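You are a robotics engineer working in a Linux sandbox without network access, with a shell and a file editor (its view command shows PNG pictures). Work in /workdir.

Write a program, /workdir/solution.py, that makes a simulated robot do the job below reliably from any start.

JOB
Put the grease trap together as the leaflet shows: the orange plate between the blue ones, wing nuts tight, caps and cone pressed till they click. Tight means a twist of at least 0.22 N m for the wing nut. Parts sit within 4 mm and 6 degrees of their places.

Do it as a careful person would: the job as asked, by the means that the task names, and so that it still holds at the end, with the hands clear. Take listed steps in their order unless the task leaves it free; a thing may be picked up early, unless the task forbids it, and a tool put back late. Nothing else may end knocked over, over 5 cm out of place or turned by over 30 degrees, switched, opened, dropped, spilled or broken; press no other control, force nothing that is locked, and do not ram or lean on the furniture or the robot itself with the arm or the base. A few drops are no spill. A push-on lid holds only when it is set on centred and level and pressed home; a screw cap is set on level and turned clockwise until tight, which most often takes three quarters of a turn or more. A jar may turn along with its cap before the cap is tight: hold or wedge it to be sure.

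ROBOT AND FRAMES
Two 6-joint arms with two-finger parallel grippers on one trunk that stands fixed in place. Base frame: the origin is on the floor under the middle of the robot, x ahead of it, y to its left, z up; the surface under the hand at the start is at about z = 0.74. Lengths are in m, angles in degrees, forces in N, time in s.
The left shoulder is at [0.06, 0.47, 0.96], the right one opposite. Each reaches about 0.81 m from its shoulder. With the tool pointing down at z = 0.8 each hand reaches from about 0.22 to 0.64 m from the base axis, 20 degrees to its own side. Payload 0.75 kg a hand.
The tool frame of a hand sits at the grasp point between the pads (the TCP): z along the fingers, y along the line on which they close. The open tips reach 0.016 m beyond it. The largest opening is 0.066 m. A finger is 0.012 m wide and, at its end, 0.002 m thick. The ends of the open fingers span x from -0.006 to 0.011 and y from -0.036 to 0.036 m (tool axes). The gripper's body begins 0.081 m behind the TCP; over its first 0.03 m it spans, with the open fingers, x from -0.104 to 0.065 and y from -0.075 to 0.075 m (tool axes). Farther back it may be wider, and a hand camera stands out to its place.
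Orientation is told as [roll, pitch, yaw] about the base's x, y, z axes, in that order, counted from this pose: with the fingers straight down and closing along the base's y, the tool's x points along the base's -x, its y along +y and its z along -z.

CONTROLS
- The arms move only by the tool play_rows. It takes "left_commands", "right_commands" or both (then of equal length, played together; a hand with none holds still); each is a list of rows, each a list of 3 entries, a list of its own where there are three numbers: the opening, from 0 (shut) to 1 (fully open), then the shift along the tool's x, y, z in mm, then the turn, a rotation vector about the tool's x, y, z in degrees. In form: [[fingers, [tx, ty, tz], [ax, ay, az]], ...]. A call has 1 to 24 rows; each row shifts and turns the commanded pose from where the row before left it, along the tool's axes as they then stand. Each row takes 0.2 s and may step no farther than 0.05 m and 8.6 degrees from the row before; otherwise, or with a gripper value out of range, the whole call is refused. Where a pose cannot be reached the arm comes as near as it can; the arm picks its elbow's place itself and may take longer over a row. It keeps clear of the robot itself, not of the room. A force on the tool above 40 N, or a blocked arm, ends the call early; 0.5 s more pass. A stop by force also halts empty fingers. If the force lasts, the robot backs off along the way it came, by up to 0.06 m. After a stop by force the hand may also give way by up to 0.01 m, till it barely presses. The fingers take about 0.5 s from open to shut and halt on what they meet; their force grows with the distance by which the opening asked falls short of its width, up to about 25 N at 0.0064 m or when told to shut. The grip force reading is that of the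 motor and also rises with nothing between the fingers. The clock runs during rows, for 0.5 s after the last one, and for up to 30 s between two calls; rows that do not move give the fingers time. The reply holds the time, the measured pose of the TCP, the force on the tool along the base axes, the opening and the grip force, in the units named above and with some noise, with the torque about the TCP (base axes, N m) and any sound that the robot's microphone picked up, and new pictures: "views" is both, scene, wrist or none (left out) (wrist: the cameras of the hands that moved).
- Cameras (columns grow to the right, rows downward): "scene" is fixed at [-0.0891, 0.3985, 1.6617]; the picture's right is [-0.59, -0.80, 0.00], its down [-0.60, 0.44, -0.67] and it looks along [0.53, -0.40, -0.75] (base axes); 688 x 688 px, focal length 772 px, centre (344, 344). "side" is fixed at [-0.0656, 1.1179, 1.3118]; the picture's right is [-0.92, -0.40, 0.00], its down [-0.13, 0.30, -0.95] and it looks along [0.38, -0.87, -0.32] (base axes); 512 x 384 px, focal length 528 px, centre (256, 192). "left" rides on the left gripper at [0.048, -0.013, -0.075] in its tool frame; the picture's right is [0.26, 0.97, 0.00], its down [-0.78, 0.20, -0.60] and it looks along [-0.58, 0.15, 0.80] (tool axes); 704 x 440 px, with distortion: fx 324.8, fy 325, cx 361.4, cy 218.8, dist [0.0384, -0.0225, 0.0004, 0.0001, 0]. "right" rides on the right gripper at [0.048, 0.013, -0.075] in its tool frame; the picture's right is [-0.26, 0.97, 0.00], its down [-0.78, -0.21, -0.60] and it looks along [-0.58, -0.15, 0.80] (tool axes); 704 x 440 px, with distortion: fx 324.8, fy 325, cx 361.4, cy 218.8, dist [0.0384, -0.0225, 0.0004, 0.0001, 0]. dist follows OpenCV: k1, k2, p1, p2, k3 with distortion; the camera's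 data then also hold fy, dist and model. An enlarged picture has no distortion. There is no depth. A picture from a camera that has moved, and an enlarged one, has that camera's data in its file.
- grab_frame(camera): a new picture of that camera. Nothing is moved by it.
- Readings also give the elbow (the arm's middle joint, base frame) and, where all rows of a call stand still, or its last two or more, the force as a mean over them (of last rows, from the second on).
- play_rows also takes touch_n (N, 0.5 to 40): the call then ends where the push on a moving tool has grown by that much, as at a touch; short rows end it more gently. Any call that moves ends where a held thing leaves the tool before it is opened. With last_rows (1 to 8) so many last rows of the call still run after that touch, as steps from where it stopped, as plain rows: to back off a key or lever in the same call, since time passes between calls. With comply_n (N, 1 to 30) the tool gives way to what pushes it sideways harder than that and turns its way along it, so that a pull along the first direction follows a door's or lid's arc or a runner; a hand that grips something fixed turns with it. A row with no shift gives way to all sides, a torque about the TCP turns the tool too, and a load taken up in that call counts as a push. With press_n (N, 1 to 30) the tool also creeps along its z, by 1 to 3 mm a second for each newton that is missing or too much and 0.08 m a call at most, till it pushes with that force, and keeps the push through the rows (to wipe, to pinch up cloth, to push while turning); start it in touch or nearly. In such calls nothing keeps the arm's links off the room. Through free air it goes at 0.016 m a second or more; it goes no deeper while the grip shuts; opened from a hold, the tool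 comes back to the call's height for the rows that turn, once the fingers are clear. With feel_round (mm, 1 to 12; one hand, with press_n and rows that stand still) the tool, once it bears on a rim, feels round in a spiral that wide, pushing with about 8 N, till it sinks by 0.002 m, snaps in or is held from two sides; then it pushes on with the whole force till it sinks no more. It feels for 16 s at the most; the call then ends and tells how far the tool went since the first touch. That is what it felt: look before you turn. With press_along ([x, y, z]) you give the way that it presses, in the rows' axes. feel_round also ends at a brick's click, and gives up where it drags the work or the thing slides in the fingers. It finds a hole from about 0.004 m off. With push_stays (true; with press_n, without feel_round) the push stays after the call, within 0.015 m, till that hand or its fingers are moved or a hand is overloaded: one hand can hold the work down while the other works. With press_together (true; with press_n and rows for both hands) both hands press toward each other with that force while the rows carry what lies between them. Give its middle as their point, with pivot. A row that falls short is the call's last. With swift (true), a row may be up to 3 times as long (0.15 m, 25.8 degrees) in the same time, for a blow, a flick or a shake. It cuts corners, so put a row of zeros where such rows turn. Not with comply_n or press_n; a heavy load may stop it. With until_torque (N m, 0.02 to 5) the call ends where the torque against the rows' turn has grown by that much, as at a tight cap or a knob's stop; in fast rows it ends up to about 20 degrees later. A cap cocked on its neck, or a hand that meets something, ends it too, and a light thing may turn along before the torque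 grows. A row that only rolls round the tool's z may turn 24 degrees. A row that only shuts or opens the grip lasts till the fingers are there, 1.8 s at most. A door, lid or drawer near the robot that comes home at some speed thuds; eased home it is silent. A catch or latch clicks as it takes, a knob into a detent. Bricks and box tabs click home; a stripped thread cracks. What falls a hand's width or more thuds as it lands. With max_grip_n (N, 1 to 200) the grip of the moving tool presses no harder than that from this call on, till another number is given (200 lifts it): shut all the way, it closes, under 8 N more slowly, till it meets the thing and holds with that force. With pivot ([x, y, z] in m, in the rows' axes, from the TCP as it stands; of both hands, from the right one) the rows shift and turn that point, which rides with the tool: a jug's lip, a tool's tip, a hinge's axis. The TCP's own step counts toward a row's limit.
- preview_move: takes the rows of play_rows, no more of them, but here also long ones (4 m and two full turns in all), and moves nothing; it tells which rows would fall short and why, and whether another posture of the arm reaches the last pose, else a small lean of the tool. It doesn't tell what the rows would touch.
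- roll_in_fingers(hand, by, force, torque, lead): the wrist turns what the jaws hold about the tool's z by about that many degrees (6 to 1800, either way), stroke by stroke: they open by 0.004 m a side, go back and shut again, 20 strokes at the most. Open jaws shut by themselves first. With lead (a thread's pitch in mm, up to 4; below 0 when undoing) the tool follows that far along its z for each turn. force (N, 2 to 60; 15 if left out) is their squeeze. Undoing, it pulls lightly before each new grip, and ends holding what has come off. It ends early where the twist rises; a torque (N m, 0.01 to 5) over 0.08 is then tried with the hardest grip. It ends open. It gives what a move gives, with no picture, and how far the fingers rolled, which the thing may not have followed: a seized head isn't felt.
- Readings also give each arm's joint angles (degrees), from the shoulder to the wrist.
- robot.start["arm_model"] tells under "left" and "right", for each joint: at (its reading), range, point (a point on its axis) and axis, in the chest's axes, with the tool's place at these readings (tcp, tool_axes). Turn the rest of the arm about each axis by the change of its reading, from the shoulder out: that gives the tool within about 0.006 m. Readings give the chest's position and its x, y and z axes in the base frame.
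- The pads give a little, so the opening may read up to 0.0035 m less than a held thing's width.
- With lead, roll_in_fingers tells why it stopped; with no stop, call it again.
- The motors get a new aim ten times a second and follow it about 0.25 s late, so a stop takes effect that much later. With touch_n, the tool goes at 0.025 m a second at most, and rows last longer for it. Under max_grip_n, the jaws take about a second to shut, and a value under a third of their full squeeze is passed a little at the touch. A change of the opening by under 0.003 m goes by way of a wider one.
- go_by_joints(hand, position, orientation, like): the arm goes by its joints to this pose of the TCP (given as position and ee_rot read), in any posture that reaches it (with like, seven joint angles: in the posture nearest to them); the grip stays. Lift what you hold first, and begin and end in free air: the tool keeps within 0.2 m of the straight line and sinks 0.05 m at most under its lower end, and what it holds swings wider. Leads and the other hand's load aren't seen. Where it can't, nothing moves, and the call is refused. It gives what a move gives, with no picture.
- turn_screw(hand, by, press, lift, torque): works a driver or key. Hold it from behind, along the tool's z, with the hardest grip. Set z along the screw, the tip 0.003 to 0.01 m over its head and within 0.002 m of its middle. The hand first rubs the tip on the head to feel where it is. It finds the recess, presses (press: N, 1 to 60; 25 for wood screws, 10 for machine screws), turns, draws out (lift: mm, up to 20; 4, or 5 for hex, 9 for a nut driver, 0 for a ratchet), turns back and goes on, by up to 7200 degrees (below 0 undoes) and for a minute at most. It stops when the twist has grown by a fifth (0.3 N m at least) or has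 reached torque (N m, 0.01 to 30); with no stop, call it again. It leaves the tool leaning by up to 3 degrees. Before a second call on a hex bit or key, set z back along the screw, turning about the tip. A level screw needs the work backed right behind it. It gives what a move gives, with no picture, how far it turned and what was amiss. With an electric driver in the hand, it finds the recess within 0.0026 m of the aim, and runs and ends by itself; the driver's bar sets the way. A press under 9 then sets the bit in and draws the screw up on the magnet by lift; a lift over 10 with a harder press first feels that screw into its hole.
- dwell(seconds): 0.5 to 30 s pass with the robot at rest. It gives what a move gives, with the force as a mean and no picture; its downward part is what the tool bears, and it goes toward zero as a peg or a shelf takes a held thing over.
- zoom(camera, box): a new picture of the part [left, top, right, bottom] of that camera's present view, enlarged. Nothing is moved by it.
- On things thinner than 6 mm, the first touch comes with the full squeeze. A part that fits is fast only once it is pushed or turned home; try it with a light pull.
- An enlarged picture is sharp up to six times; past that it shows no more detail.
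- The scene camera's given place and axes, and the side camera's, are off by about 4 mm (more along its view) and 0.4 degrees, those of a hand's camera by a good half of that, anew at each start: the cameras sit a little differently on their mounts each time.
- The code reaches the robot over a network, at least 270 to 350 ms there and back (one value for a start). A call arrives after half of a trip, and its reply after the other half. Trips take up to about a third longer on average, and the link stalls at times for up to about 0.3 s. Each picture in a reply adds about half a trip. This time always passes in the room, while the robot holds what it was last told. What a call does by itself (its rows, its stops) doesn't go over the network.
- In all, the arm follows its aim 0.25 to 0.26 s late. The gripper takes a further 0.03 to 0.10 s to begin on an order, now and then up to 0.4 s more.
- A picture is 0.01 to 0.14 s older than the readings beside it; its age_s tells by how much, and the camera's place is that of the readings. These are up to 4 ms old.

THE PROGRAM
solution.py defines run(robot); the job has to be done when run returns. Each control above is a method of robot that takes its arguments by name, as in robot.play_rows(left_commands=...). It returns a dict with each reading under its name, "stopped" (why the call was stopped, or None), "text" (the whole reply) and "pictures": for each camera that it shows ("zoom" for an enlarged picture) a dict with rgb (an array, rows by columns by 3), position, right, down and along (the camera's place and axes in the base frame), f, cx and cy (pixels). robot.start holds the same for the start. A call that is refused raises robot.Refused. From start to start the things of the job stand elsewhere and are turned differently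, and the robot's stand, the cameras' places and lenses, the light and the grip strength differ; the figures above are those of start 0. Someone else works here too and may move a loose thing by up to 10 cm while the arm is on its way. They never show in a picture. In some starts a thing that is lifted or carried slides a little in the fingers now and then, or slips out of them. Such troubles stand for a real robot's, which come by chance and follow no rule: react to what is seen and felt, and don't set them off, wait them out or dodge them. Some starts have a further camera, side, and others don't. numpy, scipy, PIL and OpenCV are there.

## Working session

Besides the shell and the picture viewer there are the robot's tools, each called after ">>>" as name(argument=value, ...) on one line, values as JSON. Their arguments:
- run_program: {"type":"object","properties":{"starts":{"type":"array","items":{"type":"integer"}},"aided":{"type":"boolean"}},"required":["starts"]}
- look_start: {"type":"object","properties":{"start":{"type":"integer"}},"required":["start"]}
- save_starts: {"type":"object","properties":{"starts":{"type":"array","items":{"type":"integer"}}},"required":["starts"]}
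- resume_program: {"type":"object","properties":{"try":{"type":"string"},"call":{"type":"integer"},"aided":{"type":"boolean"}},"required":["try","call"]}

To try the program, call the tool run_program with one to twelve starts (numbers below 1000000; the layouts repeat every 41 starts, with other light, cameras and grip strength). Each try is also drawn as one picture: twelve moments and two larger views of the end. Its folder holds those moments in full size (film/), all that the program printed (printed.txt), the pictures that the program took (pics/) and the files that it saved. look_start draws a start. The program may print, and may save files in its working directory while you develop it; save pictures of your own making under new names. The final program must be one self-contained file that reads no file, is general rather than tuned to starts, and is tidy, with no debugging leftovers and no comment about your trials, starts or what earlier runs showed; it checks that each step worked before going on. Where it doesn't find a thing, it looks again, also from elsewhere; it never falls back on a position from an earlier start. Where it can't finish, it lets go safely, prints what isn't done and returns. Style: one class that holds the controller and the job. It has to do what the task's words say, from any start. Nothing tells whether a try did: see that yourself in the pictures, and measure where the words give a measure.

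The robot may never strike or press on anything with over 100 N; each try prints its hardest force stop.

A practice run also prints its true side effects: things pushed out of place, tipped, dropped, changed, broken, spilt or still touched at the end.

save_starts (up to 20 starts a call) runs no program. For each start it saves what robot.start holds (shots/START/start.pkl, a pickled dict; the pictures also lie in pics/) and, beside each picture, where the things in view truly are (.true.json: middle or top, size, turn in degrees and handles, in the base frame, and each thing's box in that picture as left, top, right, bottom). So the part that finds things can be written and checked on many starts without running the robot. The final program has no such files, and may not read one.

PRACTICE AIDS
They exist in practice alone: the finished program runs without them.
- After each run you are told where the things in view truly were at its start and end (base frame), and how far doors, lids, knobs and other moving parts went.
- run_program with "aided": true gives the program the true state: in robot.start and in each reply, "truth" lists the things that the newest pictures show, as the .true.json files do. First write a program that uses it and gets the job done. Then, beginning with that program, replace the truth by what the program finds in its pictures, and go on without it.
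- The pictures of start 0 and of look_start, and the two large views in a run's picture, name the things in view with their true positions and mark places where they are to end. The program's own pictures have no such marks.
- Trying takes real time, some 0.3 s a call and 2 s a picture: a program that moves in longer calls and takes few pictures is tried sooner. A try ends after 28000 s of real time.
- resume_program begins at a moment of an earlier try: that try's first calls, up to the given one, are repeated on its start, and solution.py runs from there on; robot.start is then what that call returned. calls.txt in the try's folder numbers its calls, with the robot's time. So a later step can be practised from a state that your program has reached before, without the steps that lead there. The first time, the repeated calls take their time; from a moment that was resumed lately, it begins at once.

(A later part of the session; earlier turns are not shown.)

```bash
cd /workdir && cat src/i_find.py src/j_handle.py
```

```text
    # ------------------------------------------------------------ finding things

    def viewpoints(self):
        """Names one camera after another, once it is ready to show the bench."""
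        for hand in HANDS:
            self.park(hand)
        yield from sorted(self.lenses.keys() - set(HANDS))
        for hand in HANDS[::-1]:
            for pose in LOOKOUTS[hand]:
                self.travel(hand, pose)
                yield hand
            self.park(hand)

    def figures(self, name):
        """A thing's shape with what rides on it, or may ride on it."""
        loads = [{n: body.place for n, body in self.bodies.items() if body.holder == name}]
        if name == "rack" and self.bench is None:
            loads = [dict(zip(np.array(RACKED)[order], RACK_SLOTS)) for order in ([0, 1, 2], [0, 2, 1])]
        for riders in loads:
            shape = joined((shape_of(name), UPRIGHT), *[(shape_of(n), place) for n, place in riders.items()])
            yield Record(shape=shape, riders=riders)

    def stand(self, name, pose, root):
        """Enters a thing as standing level on the bench near this pose."""
        self.add(name, frame([*pose[:2, 3], BENCH], rz(heading(pose))), root)

    def confirm(self, view, camera, name, figure, guess):
        """Enters a thing near a guess if an enlarged picture bears that out."""
        shape, others = figure.shape, [(shape_of(n), pose) for n, pose in self.layout().items()]
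        gain = self.gain(camera + " camera", guess[:3, 3])
        root = np.linalg.cholesky(gain @ self.cov @ gain.T + FIND_ERROR ** 2)
        rough = fit([view], shape, guess, root, others, rounds=2)
        if rough.match < 0.33:
            return False
        close = self.picture(camera, box_round(shape, rough.pose))
        ways = (0, 180) if name in ("tank", "lid") else (0,)
        best = max((fit([close], shape, frame(guess[:3, 3], rz(way) @ guess[:3, :3]), root, others) for way in ways),
                   key=lambda found: found.match)
        if best.match < 0.5 or best.count < 40:
            return False
        self.stand(name, best.pose, FIND_ERROR)
        for rider, place in figure.riders.items():
            self.add(rider, place, SEAT_ERROR, name)
        self.lost -= {name, *figure.riders}
        for own in (name, *figure.riders):
            self.measure(close, camera, own)
        return True

    def spot(self, view, camera, name):
        """Searches a picture for a lost thing, first round its last place."""
        view = Record(**vars(view) | {"pose": self.pose(camera + " camera"), "blind": view.blind.copy()})
        blot(view, [apply(pose, shape_of(n).points) for n, pose in self.layout().items()], 1)
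        last = self.pose(name)[:2, 3]
        for area in ([last + [[-0.13], [0.13]]] if self.bench is not None else []) + [WORK_AREA]:
            guesses = [(guess.score, guess.pose, figure) for figure in self.figures(name)
                       for guess in search(view, figure.shape, PERIODS.get(sort_of(name), 0), area, UPRIGHT)]
            for _, pose, figure in sorted(guesses, key=lambda g: -g[0])[:3]:
                if self.confirm(view, camera, name, figure, pose):
                    return True
        return False

    def landings(self, view, name, area):
        """Poses in which a fallen part may have come to rest: straight under where it fell, or tumbled."""
        shape, last, tank = shape_of(name), self.fallen[name], self.corners_of("tank")[:, :2]
        depth = apply(last, shape.points)[:, 2].min() - BENCH
        poses = [lifted(last, -down) for down in np.linspace(depth, 0, int(abs(depth) / 0.014) + 2)]
        rests = [(UPRIGHT, PERIODS.get(sort_of(name), 0))] + [(rest, 360) for rest in tumbled(name)]
        floors = [(area, 0)]
        if "lid" in self.seated or shape.radius > 0.06:
            floors.append((np.array([tank.min(0), tank.max(0)]), (RIM + LID * ("lid" in self.seated)) / 1000))
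        return poses + [guess.pose for within, height in floors for rest, period in rests
                        for guess in search(view, shape, period, within, lifted(rest, height), 2)]

    def hunt(self, camera, name):
        """Searches new pictures for a part that may lie anyhow, first near to where it fell."""
        shape, layout = shape_of(name), self.layout()
        others = [(shape_of(n), pose) for n, pose in layout.items()]

        def fitted(view, guess, rounds):
            pivot = apply(guess, shape.middle)
            gain = self.gain(camera + " camera", pivot)
            found = fit([view], shape, guess, np.linalg.cholesky(gain @ self.cov @ gain.T + FALL_ERROR ** 2), others, pivot, rounds)
            refuted = any(np.all(np.abs(difference(found.pose, pose)) < [0.012] * 3 + [0.3, 0.3, 4]) for pose in self.refuted)
            found.merit = found.match * min(found.count / 100, 3) ** 0.15 * (not refuted)
            return found

        self.fallen.setdefault(name, self.pose(name))
        whole = self.bench + [[0, 0], [0.15, 0]]
        for area in (np.clip(self.fallen[name][:2, 3] + [[-0.15], [0.15]], *whole), whole):
            view = self.picture(camera, corners(*area.T * 1000, (BENCH * 1000, BENCH * 1000 + 130)))
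            blot(view, [apply(pose, own.points) for own, pose in others if own.paints[0] == shape.paints[0]], 1)
            tables, best = paint_tables(view, shape.paints[:1]), None
            rough = [fitted(view, guess, 2) for guess in self.landings(view, name, area)]
            for found in rough:
                found.colour = likeness(view, tables, shape, found.pose, others)
            for guess in sorted(rough, key=lambda found: -found.merit * found.colour)[:4]:
                if guess.match > 0.33 and guess.colour > 0.35:
                    if best is None or distance(best.pose, guess.pose) > shape.radius:
                        close = self.picture(camera, box_round(shape, guess.pose, 0.02))
                    found = fitted(close, guess.pose, 3)
                    found.merit, found.view = found.merit * guess.colour, close
                    best = found if best is None or found.merit > best.merit else best
            if best and best.match > 0.5 and best.merit > 0:
                self.add(name, best.pose, carried(inv(frame(axes=best.pose[:3, :3])), np.zeros(3)) @ FALL_ERROR)
                self.lost.remove(name)
                self.measure(best.view, camera, name)
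                return

    def examine(self, name):
        """Takes a close look at a fallen part, which tells how it lies or that it isn't there."""
        middle = apply(self.pose(name), shape_of(name).middle)
        hand = min(HANDS, key=lambda hand: np.linalg.norm(middle - SHOULDER[hand]))
        self.clear_for(hand)
        pose = lookout_for(hand, middle)
        while clearance(self.layout(), hand, pose, WIDEST) < 0.02 and pose[2, 3] < 1.05:
            pose = drawn_in(hand, lifted(pose, 0.02), 0.58)
        self.travel(hand, pose)
        found, pose = self.look(hand, name)[name], self.pose(name)
        if found.count > 60 and not found.good:
            self.refuted.append(pose)
            self.lost.add(name)
            raise Setback(f"that wasn't the {name}")
        if lean_of(pose) < 7 and abs(pose[2, 3] - BENCH) < 0.003:
            self.stand(name, pose, SET_ERROR)

    def find_lost(self):
        """Looks for all that is lost, from one viewpoint after another."""
        sought = sorted(self.lost)
        for camera in self.viewpoints():
            view = self.picture(camera)
            for name in self.layout():
                if name in ("tank", "lid", "rack"):
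                    self.measure(view, camera, name)
            for name in THINGS:
                if name in self.lost and name not in self.fallen and not self.bodies[name].holder:
                    self.spot(view, camera, name)
                if name in self.lost and name in SEATS and self.bench is not None:
                    self.hunt(camera, name)
            if not self.lost:
                break
        else:
            raise Setback("these can't be found: " + ", ".join(sorted(self.lost)))
        for name in sought:
            if name in self.fallen:
                self.examine(name)

    def survey(self):
        """Finds the things and the bench's edges."""
        for hand in HANDS:
            self.picture(hand)
        self.find_lost()
        near = SHOULDER[hand_at(IN_END, self.pose("tank"))]
        if np.subtract(*[np.linalg.norm(self.pose(nut)[:3, 3] - near) for nut in NUTS]) > 0:
            self.bodies["nut in"], self.bodies["nut out"] = self.bodies["nut out"], self.bodies["nut in"]
        for hand in HANDS:
            self.park(hand)
        view, layout = self.picture("scene"), self.layout()
        points = {name: apply(pose, shape_of(name).points) for name, pose in layout.items()}
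        blot(view, points.values(), 3)
        feet = np.vstack([own[own[:, 2] < BENCH + 0.003, :2] for own in points.values()])
        area = np.array([feet.min(0), [points["tank"][:, 0].max(), feet[:, 1].max()]])
        self.bench = np.array([[bench_edge(view, area, 0, -1), bench_edge(view, area, 1, -1)],
                               [area[1, 0], bench_edge(view, area, 1, 1)]])
    # ------------------------------------------------------------ handling parts

    def park(self, hand):
        """Takes an empty hand out of the way and out of the scene camera's view of the bench."""
        arm = self.arms[hand]
        if not arm.parked:
            arm.grip = 1.0
            self.travel(hand, out_of_view(hand, self.lenses["scene"]))
            arm.parked = True

    def clear_for(self, hand):
        """Parks the other hand; a hand's first outing begins with a look from a safe height to learn its errors."""
        self.park(OTHER[hand])
        if not self.arms[hand].calibrated:
            self.travel(hand, LOOKOUTS[hand][0])
            self.look(hand)
            self.arms[hand].calibrated = True

    def take(self, plan):
        """Picks a part up in the planned grip, unless it turns out to have fallen into its seat."""
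        name, hand, part = plan.name, plan.hand, kind_of(plan.name)
        self.clear_for(hand)
        expected = self.pose(name)
        clear = self.top_of(name) - apply(expected @ plan.grip, TIPS)[:, 2].min() + 0.007
        self.arms[hand].grip = 1.0
        self.travel(hand, drawn_in(hand, lifted(expected @ plan.grip, clear + 0.028), REACH))
        self.check(hand, name)
        if self.fallen.pop(name, None) is not None and plan.place is not None and part.home and self.sits(name):
            return self.note_seated(name)
        goal, others = self.pose(name) @ plan.grip, without(self.layout(), name)
        if clearance(others, hand, lifted(goal, 0.002), wide_for(plan.family.span)) < -0.002:
            raise Setback(f"there is no room for the fingers round the {name}")
        self.arms[hand].grip = wide_for(plan.family.span) / WIDEST
        self.settle(hand, lifted(goal, clear), 0.002)
        self.settle(hand, goal, 0.0012)
        if plan.family.shallow:
            self.lower(hand, goal, 0.0055, 0.0015)
        self.set_opening(0, hand)
        if not -0.005 < self.arms[hand].opening - plan.family.width < 0.004:
            plan.family.cost += 1.0
            raise Setback(f"the fingers missed the {name}")
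        stand = self.bodies[name].holder
        self.hand_over(name, hand)
        self.plan = plan
        if stand:
            self.doubt(stand, JOLT)
        self.bodies[name].place = squared_up(self.bodies[name].place, plan.grip)
        self.doubt(name, carried(inv(self.bodies[name].place) @ frame(PAD), np.zeros(3)) @ GRIP_ERROR)
        rise, cloud = part.rise, apply(self.pose(name), shape_of(name).cloud)
        while rise < part.entry and gap_to(others, cloud + [0, 0, rise], 0.004) < 0:
            rise += 0.01
        self.glide(hand, lifted(self.tool(hand), rise), 0.012, rest=2)
        self.look(hand, name)

    def lower(self, hand, goal, depth, step=0.003):
        """Lowers a hand along the upright through a pose, to that depth under it at most, till it bears.

        Returns how high over the pose it came to rest.
        """
        height = aim = self.tool(hand)[2, 3] - goal[2, 3]
        while aim > -depth:
            before, aim = height, max(aim - step, -depth)
            self.drive({hand: [lifted(goal, aim)]}, free=False)
            height = self.tool(hand)[2, 3] - goal[2, 3]
            if height > aim + 0.008 or (before - height < 0.5 * step and self.arms[hand].load[2] > 6.5):
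                break
        return height

    def press(self, hand, force):
        """Presses straight down, feeling round for the way in."""
        arm = self.arms[hand]
        below = chain(hand, self.readings_for(hand, lifted(self.tool(hand), -0.02))).tool
        way = (inv(arm.read) @ below)[:3, 3]
        self.call("play_rows", **{hand + "_commands": [[arm.grip, [0, 0, 0], [0, 0, 0]]] * 4}, press_n=force,
                  feel_round=4, press_along=(way / np.linalg.norm(way)).tolist())
        arm.adrift = True
        self.anchor(hand)

    def withdraw(self, hand, top):
        """Lifts open fingers straight up till they are clear of that height."""
        tool = self.tool(hand)
        clear = max(top - apply(tool, TIPS)[:, 2].min() + 0.008, 0.002)
        while clear < 0.06 and clearance(self.layout(), hand, lifted(tool, clear), WIDEST) < 0:
            clear += 0.004
        self.glide(hand, lifted(tool, clear), 0.008)
        self.arms[hand].grip = 1.0
        self.glide(hand, drawn_in(hand, lifted(tool, clear + 0.025), REACH), rest=2)

    def let_go(self, plan):
        """Eases off, opens the fingers and lifts them clear of the part."""
        name, hand = plan.name, plan.hand
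        self.drive({hand: [self.tool(hand)]}, free=False)
        self.hand_over(name, None)
        self.plan = None
        self.set_opening(plan.family.span + 2 * GAP_TO_LEAVE, hand)
        self.withdraw(hand, self.top_of(name))

    def set_down(self, plan):
        """Puts the held part on the planned spot; one that isn't stood on the bench is then looked for anew."""
        name, hand = plan.name, plan.hand
        self.travel(hand, lifted(plan.goal @ inv(self.bodies[name].place), kind_of(name).rise))
        self.look(hand, name)
        goal = plan.goal @ inv(self.bodies[name].place)
        self.settle(hand, lifted(goal, kind_of(name).rise - 0.008), 0.002, self.bodies[name].place[:3, 3])
        self.glide(hand, lifted(goal, 0.004))
        self.lower(hand, goal, 0.009)
        self.let_go(plan)
        if lean_of(plan.goal) < 3 and plan.goal[2, 3] < BENCH + 0.003:
            self.stand(name, self.pose(name), SET_ERROR)
            self.look(hand, name)
        else:
            self.mislay(name)

    def pull(self, holds, start, goal):
        """Takes the tank that both hands pinch a step on; a nearly stretched arm goes slowly and may need fresh starts."""
        for _ in range(6):
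            stretched = max(np.linalg.norm(wrist_of(hand, self.tool(hand))) for hand in HANDS) > 0.575
            shares = eased(10) if stretched else np.arange(1, 5) / 4
            try:
                self.drive({hand: [blend(start, goal, s) @ holds[hand] for s in shares] for hand in HANDS}, free=False)
                return
            except Setback:
                if min(arm.opening for arm in self.arms.values()) < WALL / 2:
                    raise
                for hand in HANDS:
                    self.anchor(hand)
            finally:
                start = level_pose(*zip(*[(self.tool(hand)[:3, 3], holds[hand][:3, 3]) for hand in HANDS]))
                self.stand("tank", start, spread([0.004, 0.004, 0.00015], [0.05, 0.05, 2]))
        raise Setback("the tank doesn't follow")

    def haul(self, plan):
        """Draws the tank along its way with both hands, its near edge lifted so that it can't tip."""
        for hand in HANDS:
            if not self.arms[hand].calibrated:
                self.clear_for(hand)
        for hand, hold in plan.holds.items():
            self.arms[hand].grip = 1.0
            self.travel(hand, drawn_in(hand, lifted(self.pose("tank") @ hold, 0.05), REACH))
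            self.check(hand, "tank")
            self.arms[hand].grip = wide_for(WALL) / WIDEST
            self.settle(hand, lifted(self.pose("tank") @ hold, 0.022), 0.002)
            self.settle(hand, self.pose("tank") @ hold, 0.0012)
        self.set_opening(0, *HANDS)
        self.lost.add("tank")
        here, holds = self.pose("tank"), {hand: inv(self.pose("tank")) @ self.tool(hand) for hand in HANDS}
        lag, most = np.zeros(6), np.repeat([0.03, 0.15], 3)
        for goal in [here, *plan.way[1:], *plan.way[-1:] * 2]:
            before, here = here, lifted(twist(lag, goal[:3, 3]) @ goal, 0.014)
            self.pull(holds, before, here)
            lag = np.clip(lag + 0.6 * difference(goal, self.pose("tank")), -most, most)
        self.pull(holds, here, self.pose("tank"))
        self.drive({hand: [self.tool(hand)] for hand in HANDS}, free=False)
        self.set_opening(wide_for(WALL), *HANDS)
        self.lost.remove("tank")
        for hand in HANDS:
            self.glide(hand, lifted(self.tool(hand), 0.045), 0.008)
            self.set_opening(WIDEST, hand)
            self.check(hand, "tank")
```

```bash
cd /workdir && cat src/k_fit.py src/l_job.py
```

```text
    # ------------------------------------------------------------ fitting parts

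    def over_seat(self, plan, height=0.0):
        """The hand's pose that has its part so high over the seat."""
        return lifted(self.pose(SEATS[plan.name].host) @ plan.place @ inv(self.bodies[plan.name].place), height)

    def height_of(self, plan):
        """How high the part is over its seat."""
        return self.offset_of(plan.name)[2, 3]

    def study(self, plan):
        """Measures the held part and its seat from both sides; either may turn out to have moved."""
        name, host = plan.name, SEATS[plan.name].host
        mouth = lifted(self.pose(host) @ plan.place, kind_of(name).gate)
        points = np.vstack([self.corners_of(name), box_round(shape_of(name), mouth, 0.04)])
        names = list(dict.fromkeys(("tank", host, name)))
        looks = [self.look("scene", *names, marks=(), points=points), self.look(plan.hand, *names, marks=())]
        if not any(fits[own].good for fits in looks for own in names[:-1]):
            if any(fits[own].count > 60 and fits[own].match < 0.3 for fits in looks for own in names[:-1]):
                self.lost.add("tank")
                raise Setback("the tank is not where it was")
        if not any(fits[name].good for fits in looks):
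            raise Setback(f"the {name} has slid in the fingers")

    def close_in(self, plan):
        """Comes down to just over the seat's mouth in short steps, so that the joints' friction acts as further down."""
        hand, gate = plan.hand, kind_of(plan.name).gate
        self.settle(hand, self.over_seat(plan, gate + 0.01), 0.002, self.bodies[plan.name].place[:3, 3])
        self.study(plan)
        for height in (0.008, 0.0055, 0.003):
            self.drive({hand: [self.over_seat(plan, gate + height)]})
        self.settle(hand, self.over_seat(plan, gate + 0.003), 0.0008, self.bodies[plan.name].place[:3, 3])

    def slide_home(self, plan):
        """Lets a loose part down into its seat; tells whether it got there."""
        hand, part = plan.hand, kind_of(plan.name)
        if self.lower(hand, self.over_seat(plan, part.gate), 0.011) > -0.004:
            return False
        if part.gate > 0.03:
            self.lower(hand, self.over_seat(plan, plan.drop + 0.004), 0, 0.01)
        if not plan.drop:
            self.lower(hand, self.over_seat(plan), 0.009)
        if self.height_of(plan) > part.home + 1.2 * plan.drop:
            self.look(hand, plan.name, "tank", marks=())
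        return self.height_of(plan) < part.home + 1.2 * plan.drop

    def press_home(self, plan):
        """Presses a close-fitting part into its seat, harder each time; tells whether it got there."""
        part, clicks = kind_of(plan.name), self.clicks
        for force in part.press:
            self.press(plan.hand, force)
            if self.clicks > clicks:
                return True
            self.look(plan.hand, plan.name, SEATS[plan.name].host, marks=())
            if part.home and self.height_of(plan) < part.home:
                return True
            if self.height_of(plan) > part.gate - 0.002:
                break
        return False

    def insert(self, plan):
        """Brings the held part over its seat and puts it in."""
        name, hand, part = plan.name, plan.hand, kind_of(plan.name)
        self.travel(hand, self.over_seat(plan, part.entry))
        if not self.look(hand, SEATS[name].host, name)[SEATS[name].host].good:
            self.study(plan)
        for _ in range(3):
            self.close_in(plan)
            if self.press_home(plan) if part.press else self.slide_home(plan):
                return
            self.study(plan)
            self.glide(hand, lifted(self.tool(hand), part.gate + 0.008 - self.height_of(plan)), 0.008, free=False)
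        raise Setback(f"the {name} doesn't go into its place")

    def offset_of(self, name):
        """A part's pose as seen from its seat."""
        return inv(self.pose(SEATS[name].host) @ SEATS[name].places[0]) @ self.pose(name)

    def sits(self, name):
        offset = self.offset_of(name)
        return np.linalg.norm(offset[:2, 3]) < 0.004 and offset[2, 3] < kind_of(name).home + 0.0005 and lean_of(offset) < 5.5

    def put_in_seat(self, name):
        """Enters a part as riding in its seat; a nut keeps its height and heading."""
        place, offset = SEATS[name].places[0], self.offset_of(name)
        if name in NUTS:
            place = place @ frame([0, 0, offset[2, 3]], rz(heading(offset)))
        self.add(name, place, SEAT_ERROR, SEATS[name].host)

    def note_seated(self, name):
        if self.bodies[name].holder != SEATS[name].host:
            self.put_in_seat(name)
        (self.threaded if name in NUTS else self.seated).append(name)

    def inspect(self, name, hand):
        """Sees whether a part has stayed in its seat, with a second camera if the first doesn't show that."""
        fits, place = [], self.bodies[name].place
        for camera, points in ((hand, None), ("scene", self.corners_of(name, 0.05))):
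            self.add(name, place, SEAT_ERROR, SEATS[name].host)
            fits.append(self.look(camera, name, points=points)[name])
            if fits[-1].good and self.sits(name):
                return
        if any(found.good or found.count > 60 for found in fits):
            self.mislay(name)
            raise Setback(f"the {name} doesn't sit in its place")

    def leave_seated(self, plan):
        """Lets go of a part in its seat; one that has clicked in needs no further look."""
        name = plan.name
        if name in NUTS:
            self.start_thread(plan)
        self.let_go(plan)
        self.put_in_seat(name)
        self.doubt("tank", JOLT / 2)
        if kind_of(name).home:
            self.inspect(name, plan.hand)
        self.note_seated(name)

    # ------------------------------------------------------------ wing nuts

    def start_thread(self, plan):
        """Gives the held nut its first turn, with a light push."""
        hand, axis, start = plan.hand, self.pose(plan.name)[:3, 3], self.tool(plan.hand)
        angles = np.radians(np.arange(7.5, max(100 - self.arms[hand].q[5], 30), 7.5))
        self.drive({hand: [lifted(twist(np.r_[0, 0, 0, 0, 0, -angle], axis) @ start, -0.002) for angle in angles]},
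                   free=False)

    def nut_grip(self, name, hand):
        """The hand's pose round a nut's hub, just over the lid and with the wrist wound back."""
        nut, lid = self.pose(name), self.pose("tank") @ SEATS[name].places[0]
        poses = [frame([*nut[:2, 3], lid[2, 3]], rz(heading(nut) + turn)) @ NUT_GRIP for turn in (0, 180)]
        return min(poses, key=lambda tool: abs(joints_for(hand, tool)[5] + 75))

    def twist_of(self, hand):
        """The torque (N m) with which a hand turns clockwise."""
        arm = self.arms[hand]
        return -arm.load[3:] @ arm.read[:3, 2]

    def draw_tight(self, hand):
        """Turns on in small steps, the hub slipping till the wings bear on the fingers; tells whether it got tight."""
        arm = self.arms[hand]
        for _ in range(12):
            stopped = self.play({hand: rolled(arm.aim, 6, 7)}, 3)
            if self.twist_of(hand) > TIGHT:
                return True
            if stopped:
                raise Setback(f"the turn was stopped: {stopped}")
        return False

    def stroke(self, name, hand):
        """Grips a nut, turns it half round and winds the open hand back; tells whether the nut is tight instead."""
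        arm, body = self.arms[hand], self.bodies[name]
        arm.grip = NUT_OPENING / WIDEST
        self.settle(hand, self.nut_grip(name, hand), 0.0015)
        start, before = arm.aim, arm.q[5]
        low = lifted(start, -0.0015)
        snug = self.play({hand: [0, low, *rolled(low, 90 - before, 18)]}, 2, until_torque=0.15) or self.twist_of(hand) > SNUG
        self.anchor(hand)
        if not 0.014 < arm.opening < 0.023:
            self.doubt(name, HUB_SLIP)
            raise Setback(f"the fingers missed the hub of the {name}")
        tight = snug and self.draw_tight(hand)
        turned = arm.q[5] - before - 25 * tight
        body.place = lifted(body.place @ frame(axes=rz(-turned)), -min(NUT_PITCH * turned / 360, self.slack_under(name)))
        self.doubt(name, HUB_SLIP if snug else STROKE_ERROR)
        self.doubt("tank", JOLT / 4)
        if tight:
            self.drive({hand: [self.tool(hand) @ frame(axes=rz(-6))]}, free=False)
            self.set_opening(NUT_OPENING, hand)
            return True
        back = joints_for(hand, self.nut_grip(name, hand))[5] - joints_for(hand, self.tool(hand))[5]
        self.play({hand: [NUT_OPENING, *rolled(arm.aim, back, 23), start @ frame(axes=rz(arm.q[5] + back - before))]}, 1)
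        self.anchor(hand)
        if snug:
            self.look(hand, name, marks=("lid",))
        return False

    def slack_under(self, name):
        """How far a nut has yet to go down to the lid."""
        return max(self.bodies[name].place[2, 3] - SEATS[name].places[0][2, 3], 0)

    def tighten(self, name):
        """Screws a nut down till it takes the torque."""
        hand = hand_at(SEATS[name].end, self.pose("tank"))
        self.clear_for(hand)
        self.arms[hand].grip = 1.0
        self.travel(hand, lifted(self.nut_grip(name, hand), 0.03))
        self.check(hand, name)
        for count in range(1, 25):
            tight = self.stroke(name, hand)
            if tight or count % 3 == 0:
                self.look(hand, name, marks=("lid",))
            if tight or (count >= 9 and self.slack_under(name) > 0.0065):
                break
        self.withdraw(hand, self.top_of(name))
        self.look(hand, name)
        if self.slack_under(name) > 0.0065:
            self.threaded.remove(name)
            raise Setback(f"the {name} hasn't caught its thread")
        if not tight or self.slack_under(name) > 0.003:
            raise Setback(f"the {name} isn't tight on the lid")
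        self.seated.append(name)
    # ------------------------------------------------------------ the job

    def make_way(self):
        """Takes up one part that is in the tank's way or would end up out of reach, or else hauls the tank."""
        layout = self.layout()
        self.way = self.way or plan_haul(without(layout, *self.seated), self.bench)
        if self.way is None:
            raise Setback("the tank can't be brought within reach")
        loose = [name for name in SEATS if not self.bodies[name].holder]
        blocking = [name for name in loose if gap_to({name: layout[name]}, self.way.swept, 0.016) < 0]
        later = without(layout, *blocking) | {"tank": self.way.way[-1]}
        moving = blocking + [name for name in loose if name not in blocking and not can_fit(later, name)]
        for name in moving:
            plan = plan_staging(layout, name, self.bench, without(later, *moving), [self.way.swept])
            if plan:
                return self.take(plan)
        if blocking:
            raise Setback(f"there is no room for the {blocking[0]}")
        way, self.way = self.way, None
        if np.linalg.norm(difference(way.way[0], way.way[-1]) * [1, 1, 0, 0, 0, 0.15]) > 0.015:
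            self.haul(way)
        self.hauled = True

    def take_next(self, name):
        """Takes up the part whose turn it is, to fit it or first to bring it within reach."""
        layout = built_up_to(name, self.layout())
        plan = plan_fitting(layout, name) or plan_staging(layout, name, self.bench, without(layout, name), [])
        if plan is None:
            raise Setback(f"the {name} can't be taken up")
        self.take(plan)

    def deliver(self, plan):
        if plan.place is None:
            self.set_down(plan)
        else:
            self.insert(plan)
            self.leave_seated(plan)

    def advance(self):
        """Does the next step."""
        name = next(name for name in SEATS if name not in self.seated)
        if self.bench is None:
            self.survey()
        elif self.plan:
            self.deliver(self.plan)
        elif self.lost:
            if self.lost & {"tank", "rack", "lid"}:
                self.way = None
            if "tank" in self.lost and "lid" not in self.seated:
                self.hauled = False
            self.find_lost()
        elif not self.hauled:
            self.make_way()
        elif name in self.threaded:
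            self.tighten(name)
        else:
            self.take_next(name)

    def mislay(self, name):
        """Notes that a part has left its holder and may lie anywhere, in any way."""
        self.hand_over(name, None)
        self.lost.add(name)
        self.fallen[name], self.refuted = self.pose(name), []
        self.threaded = [nut for nut in self.threaded if nut != name]

    def recover(self):
        """After a setback, finds out what the hands still hold and lifts the empty ones clear."""
        plan = self.plan
        for hand in HANDS:
            self.anchor(hand)
        if plan:
            self.call("dwell", seconds=0.5)
            if self.arms[plan.hand].opening < 0.002:
                self.mislay(plan.name)
                self.plan = None
            else:
                self.doubt(plan.name, self.slack_of(plan.name))
                plan.failures += 1
                if plan.failures == 2 or self.lost:
                    plan.goal, plan.place = plan.origin, None
        low = [hand for hand in HANDS if not self.held_by(hand) and self.tool(hand)[2, 3] < 0.93]
        for hand in low:
            self.drive({hand: [self.tool(hand)]}, free=False)
            self.set_opening(self.arms[hand].opening + 2 * GAP_TO_LEAVE, hand)
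        for hand in low:
            self.withdraw(hand, self.tool(hand)[2, 3])

    def work(self):
        """Goes on step by step; gives up where many steps and setbacks bring no further part into its place."""
        shaken = False
        for count in range(len(SEATS)):
            patience = PATIENCE * (1 if count else 2)
            while len(self.seated) == count:
                if patience <= 0:
                    return
                try:
                    if shaken:
                        self.recover()
                    shaken, patience = False, patience - 1
                    self.advance()
                except Setback as setback:
                    print("Setback:", setback)
                    shaken, patience = True, patience - 2

    def stand_clear(self):
        """Puts down what is still held and takes both hands away."""
        for _ in range(3):
            try:
                if len(self.seated) < len(SEATS):
                    self.recover()
                if self.plan:
                    self.plan.goal = self.plan.origin
                    self.set_down(self.plan)
                for hand in HANDS:
                    self.park(hand)
                return
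            except Setback as setback:
                print("Setback:", setback)

    def run(self):
        self.work()
        self.stand_clear()
        undone = [name for name in SEATS if name not in self.seated]
        print("Not done: " + ", ".join(undone) if undone else "The grease trap is put together.")
```

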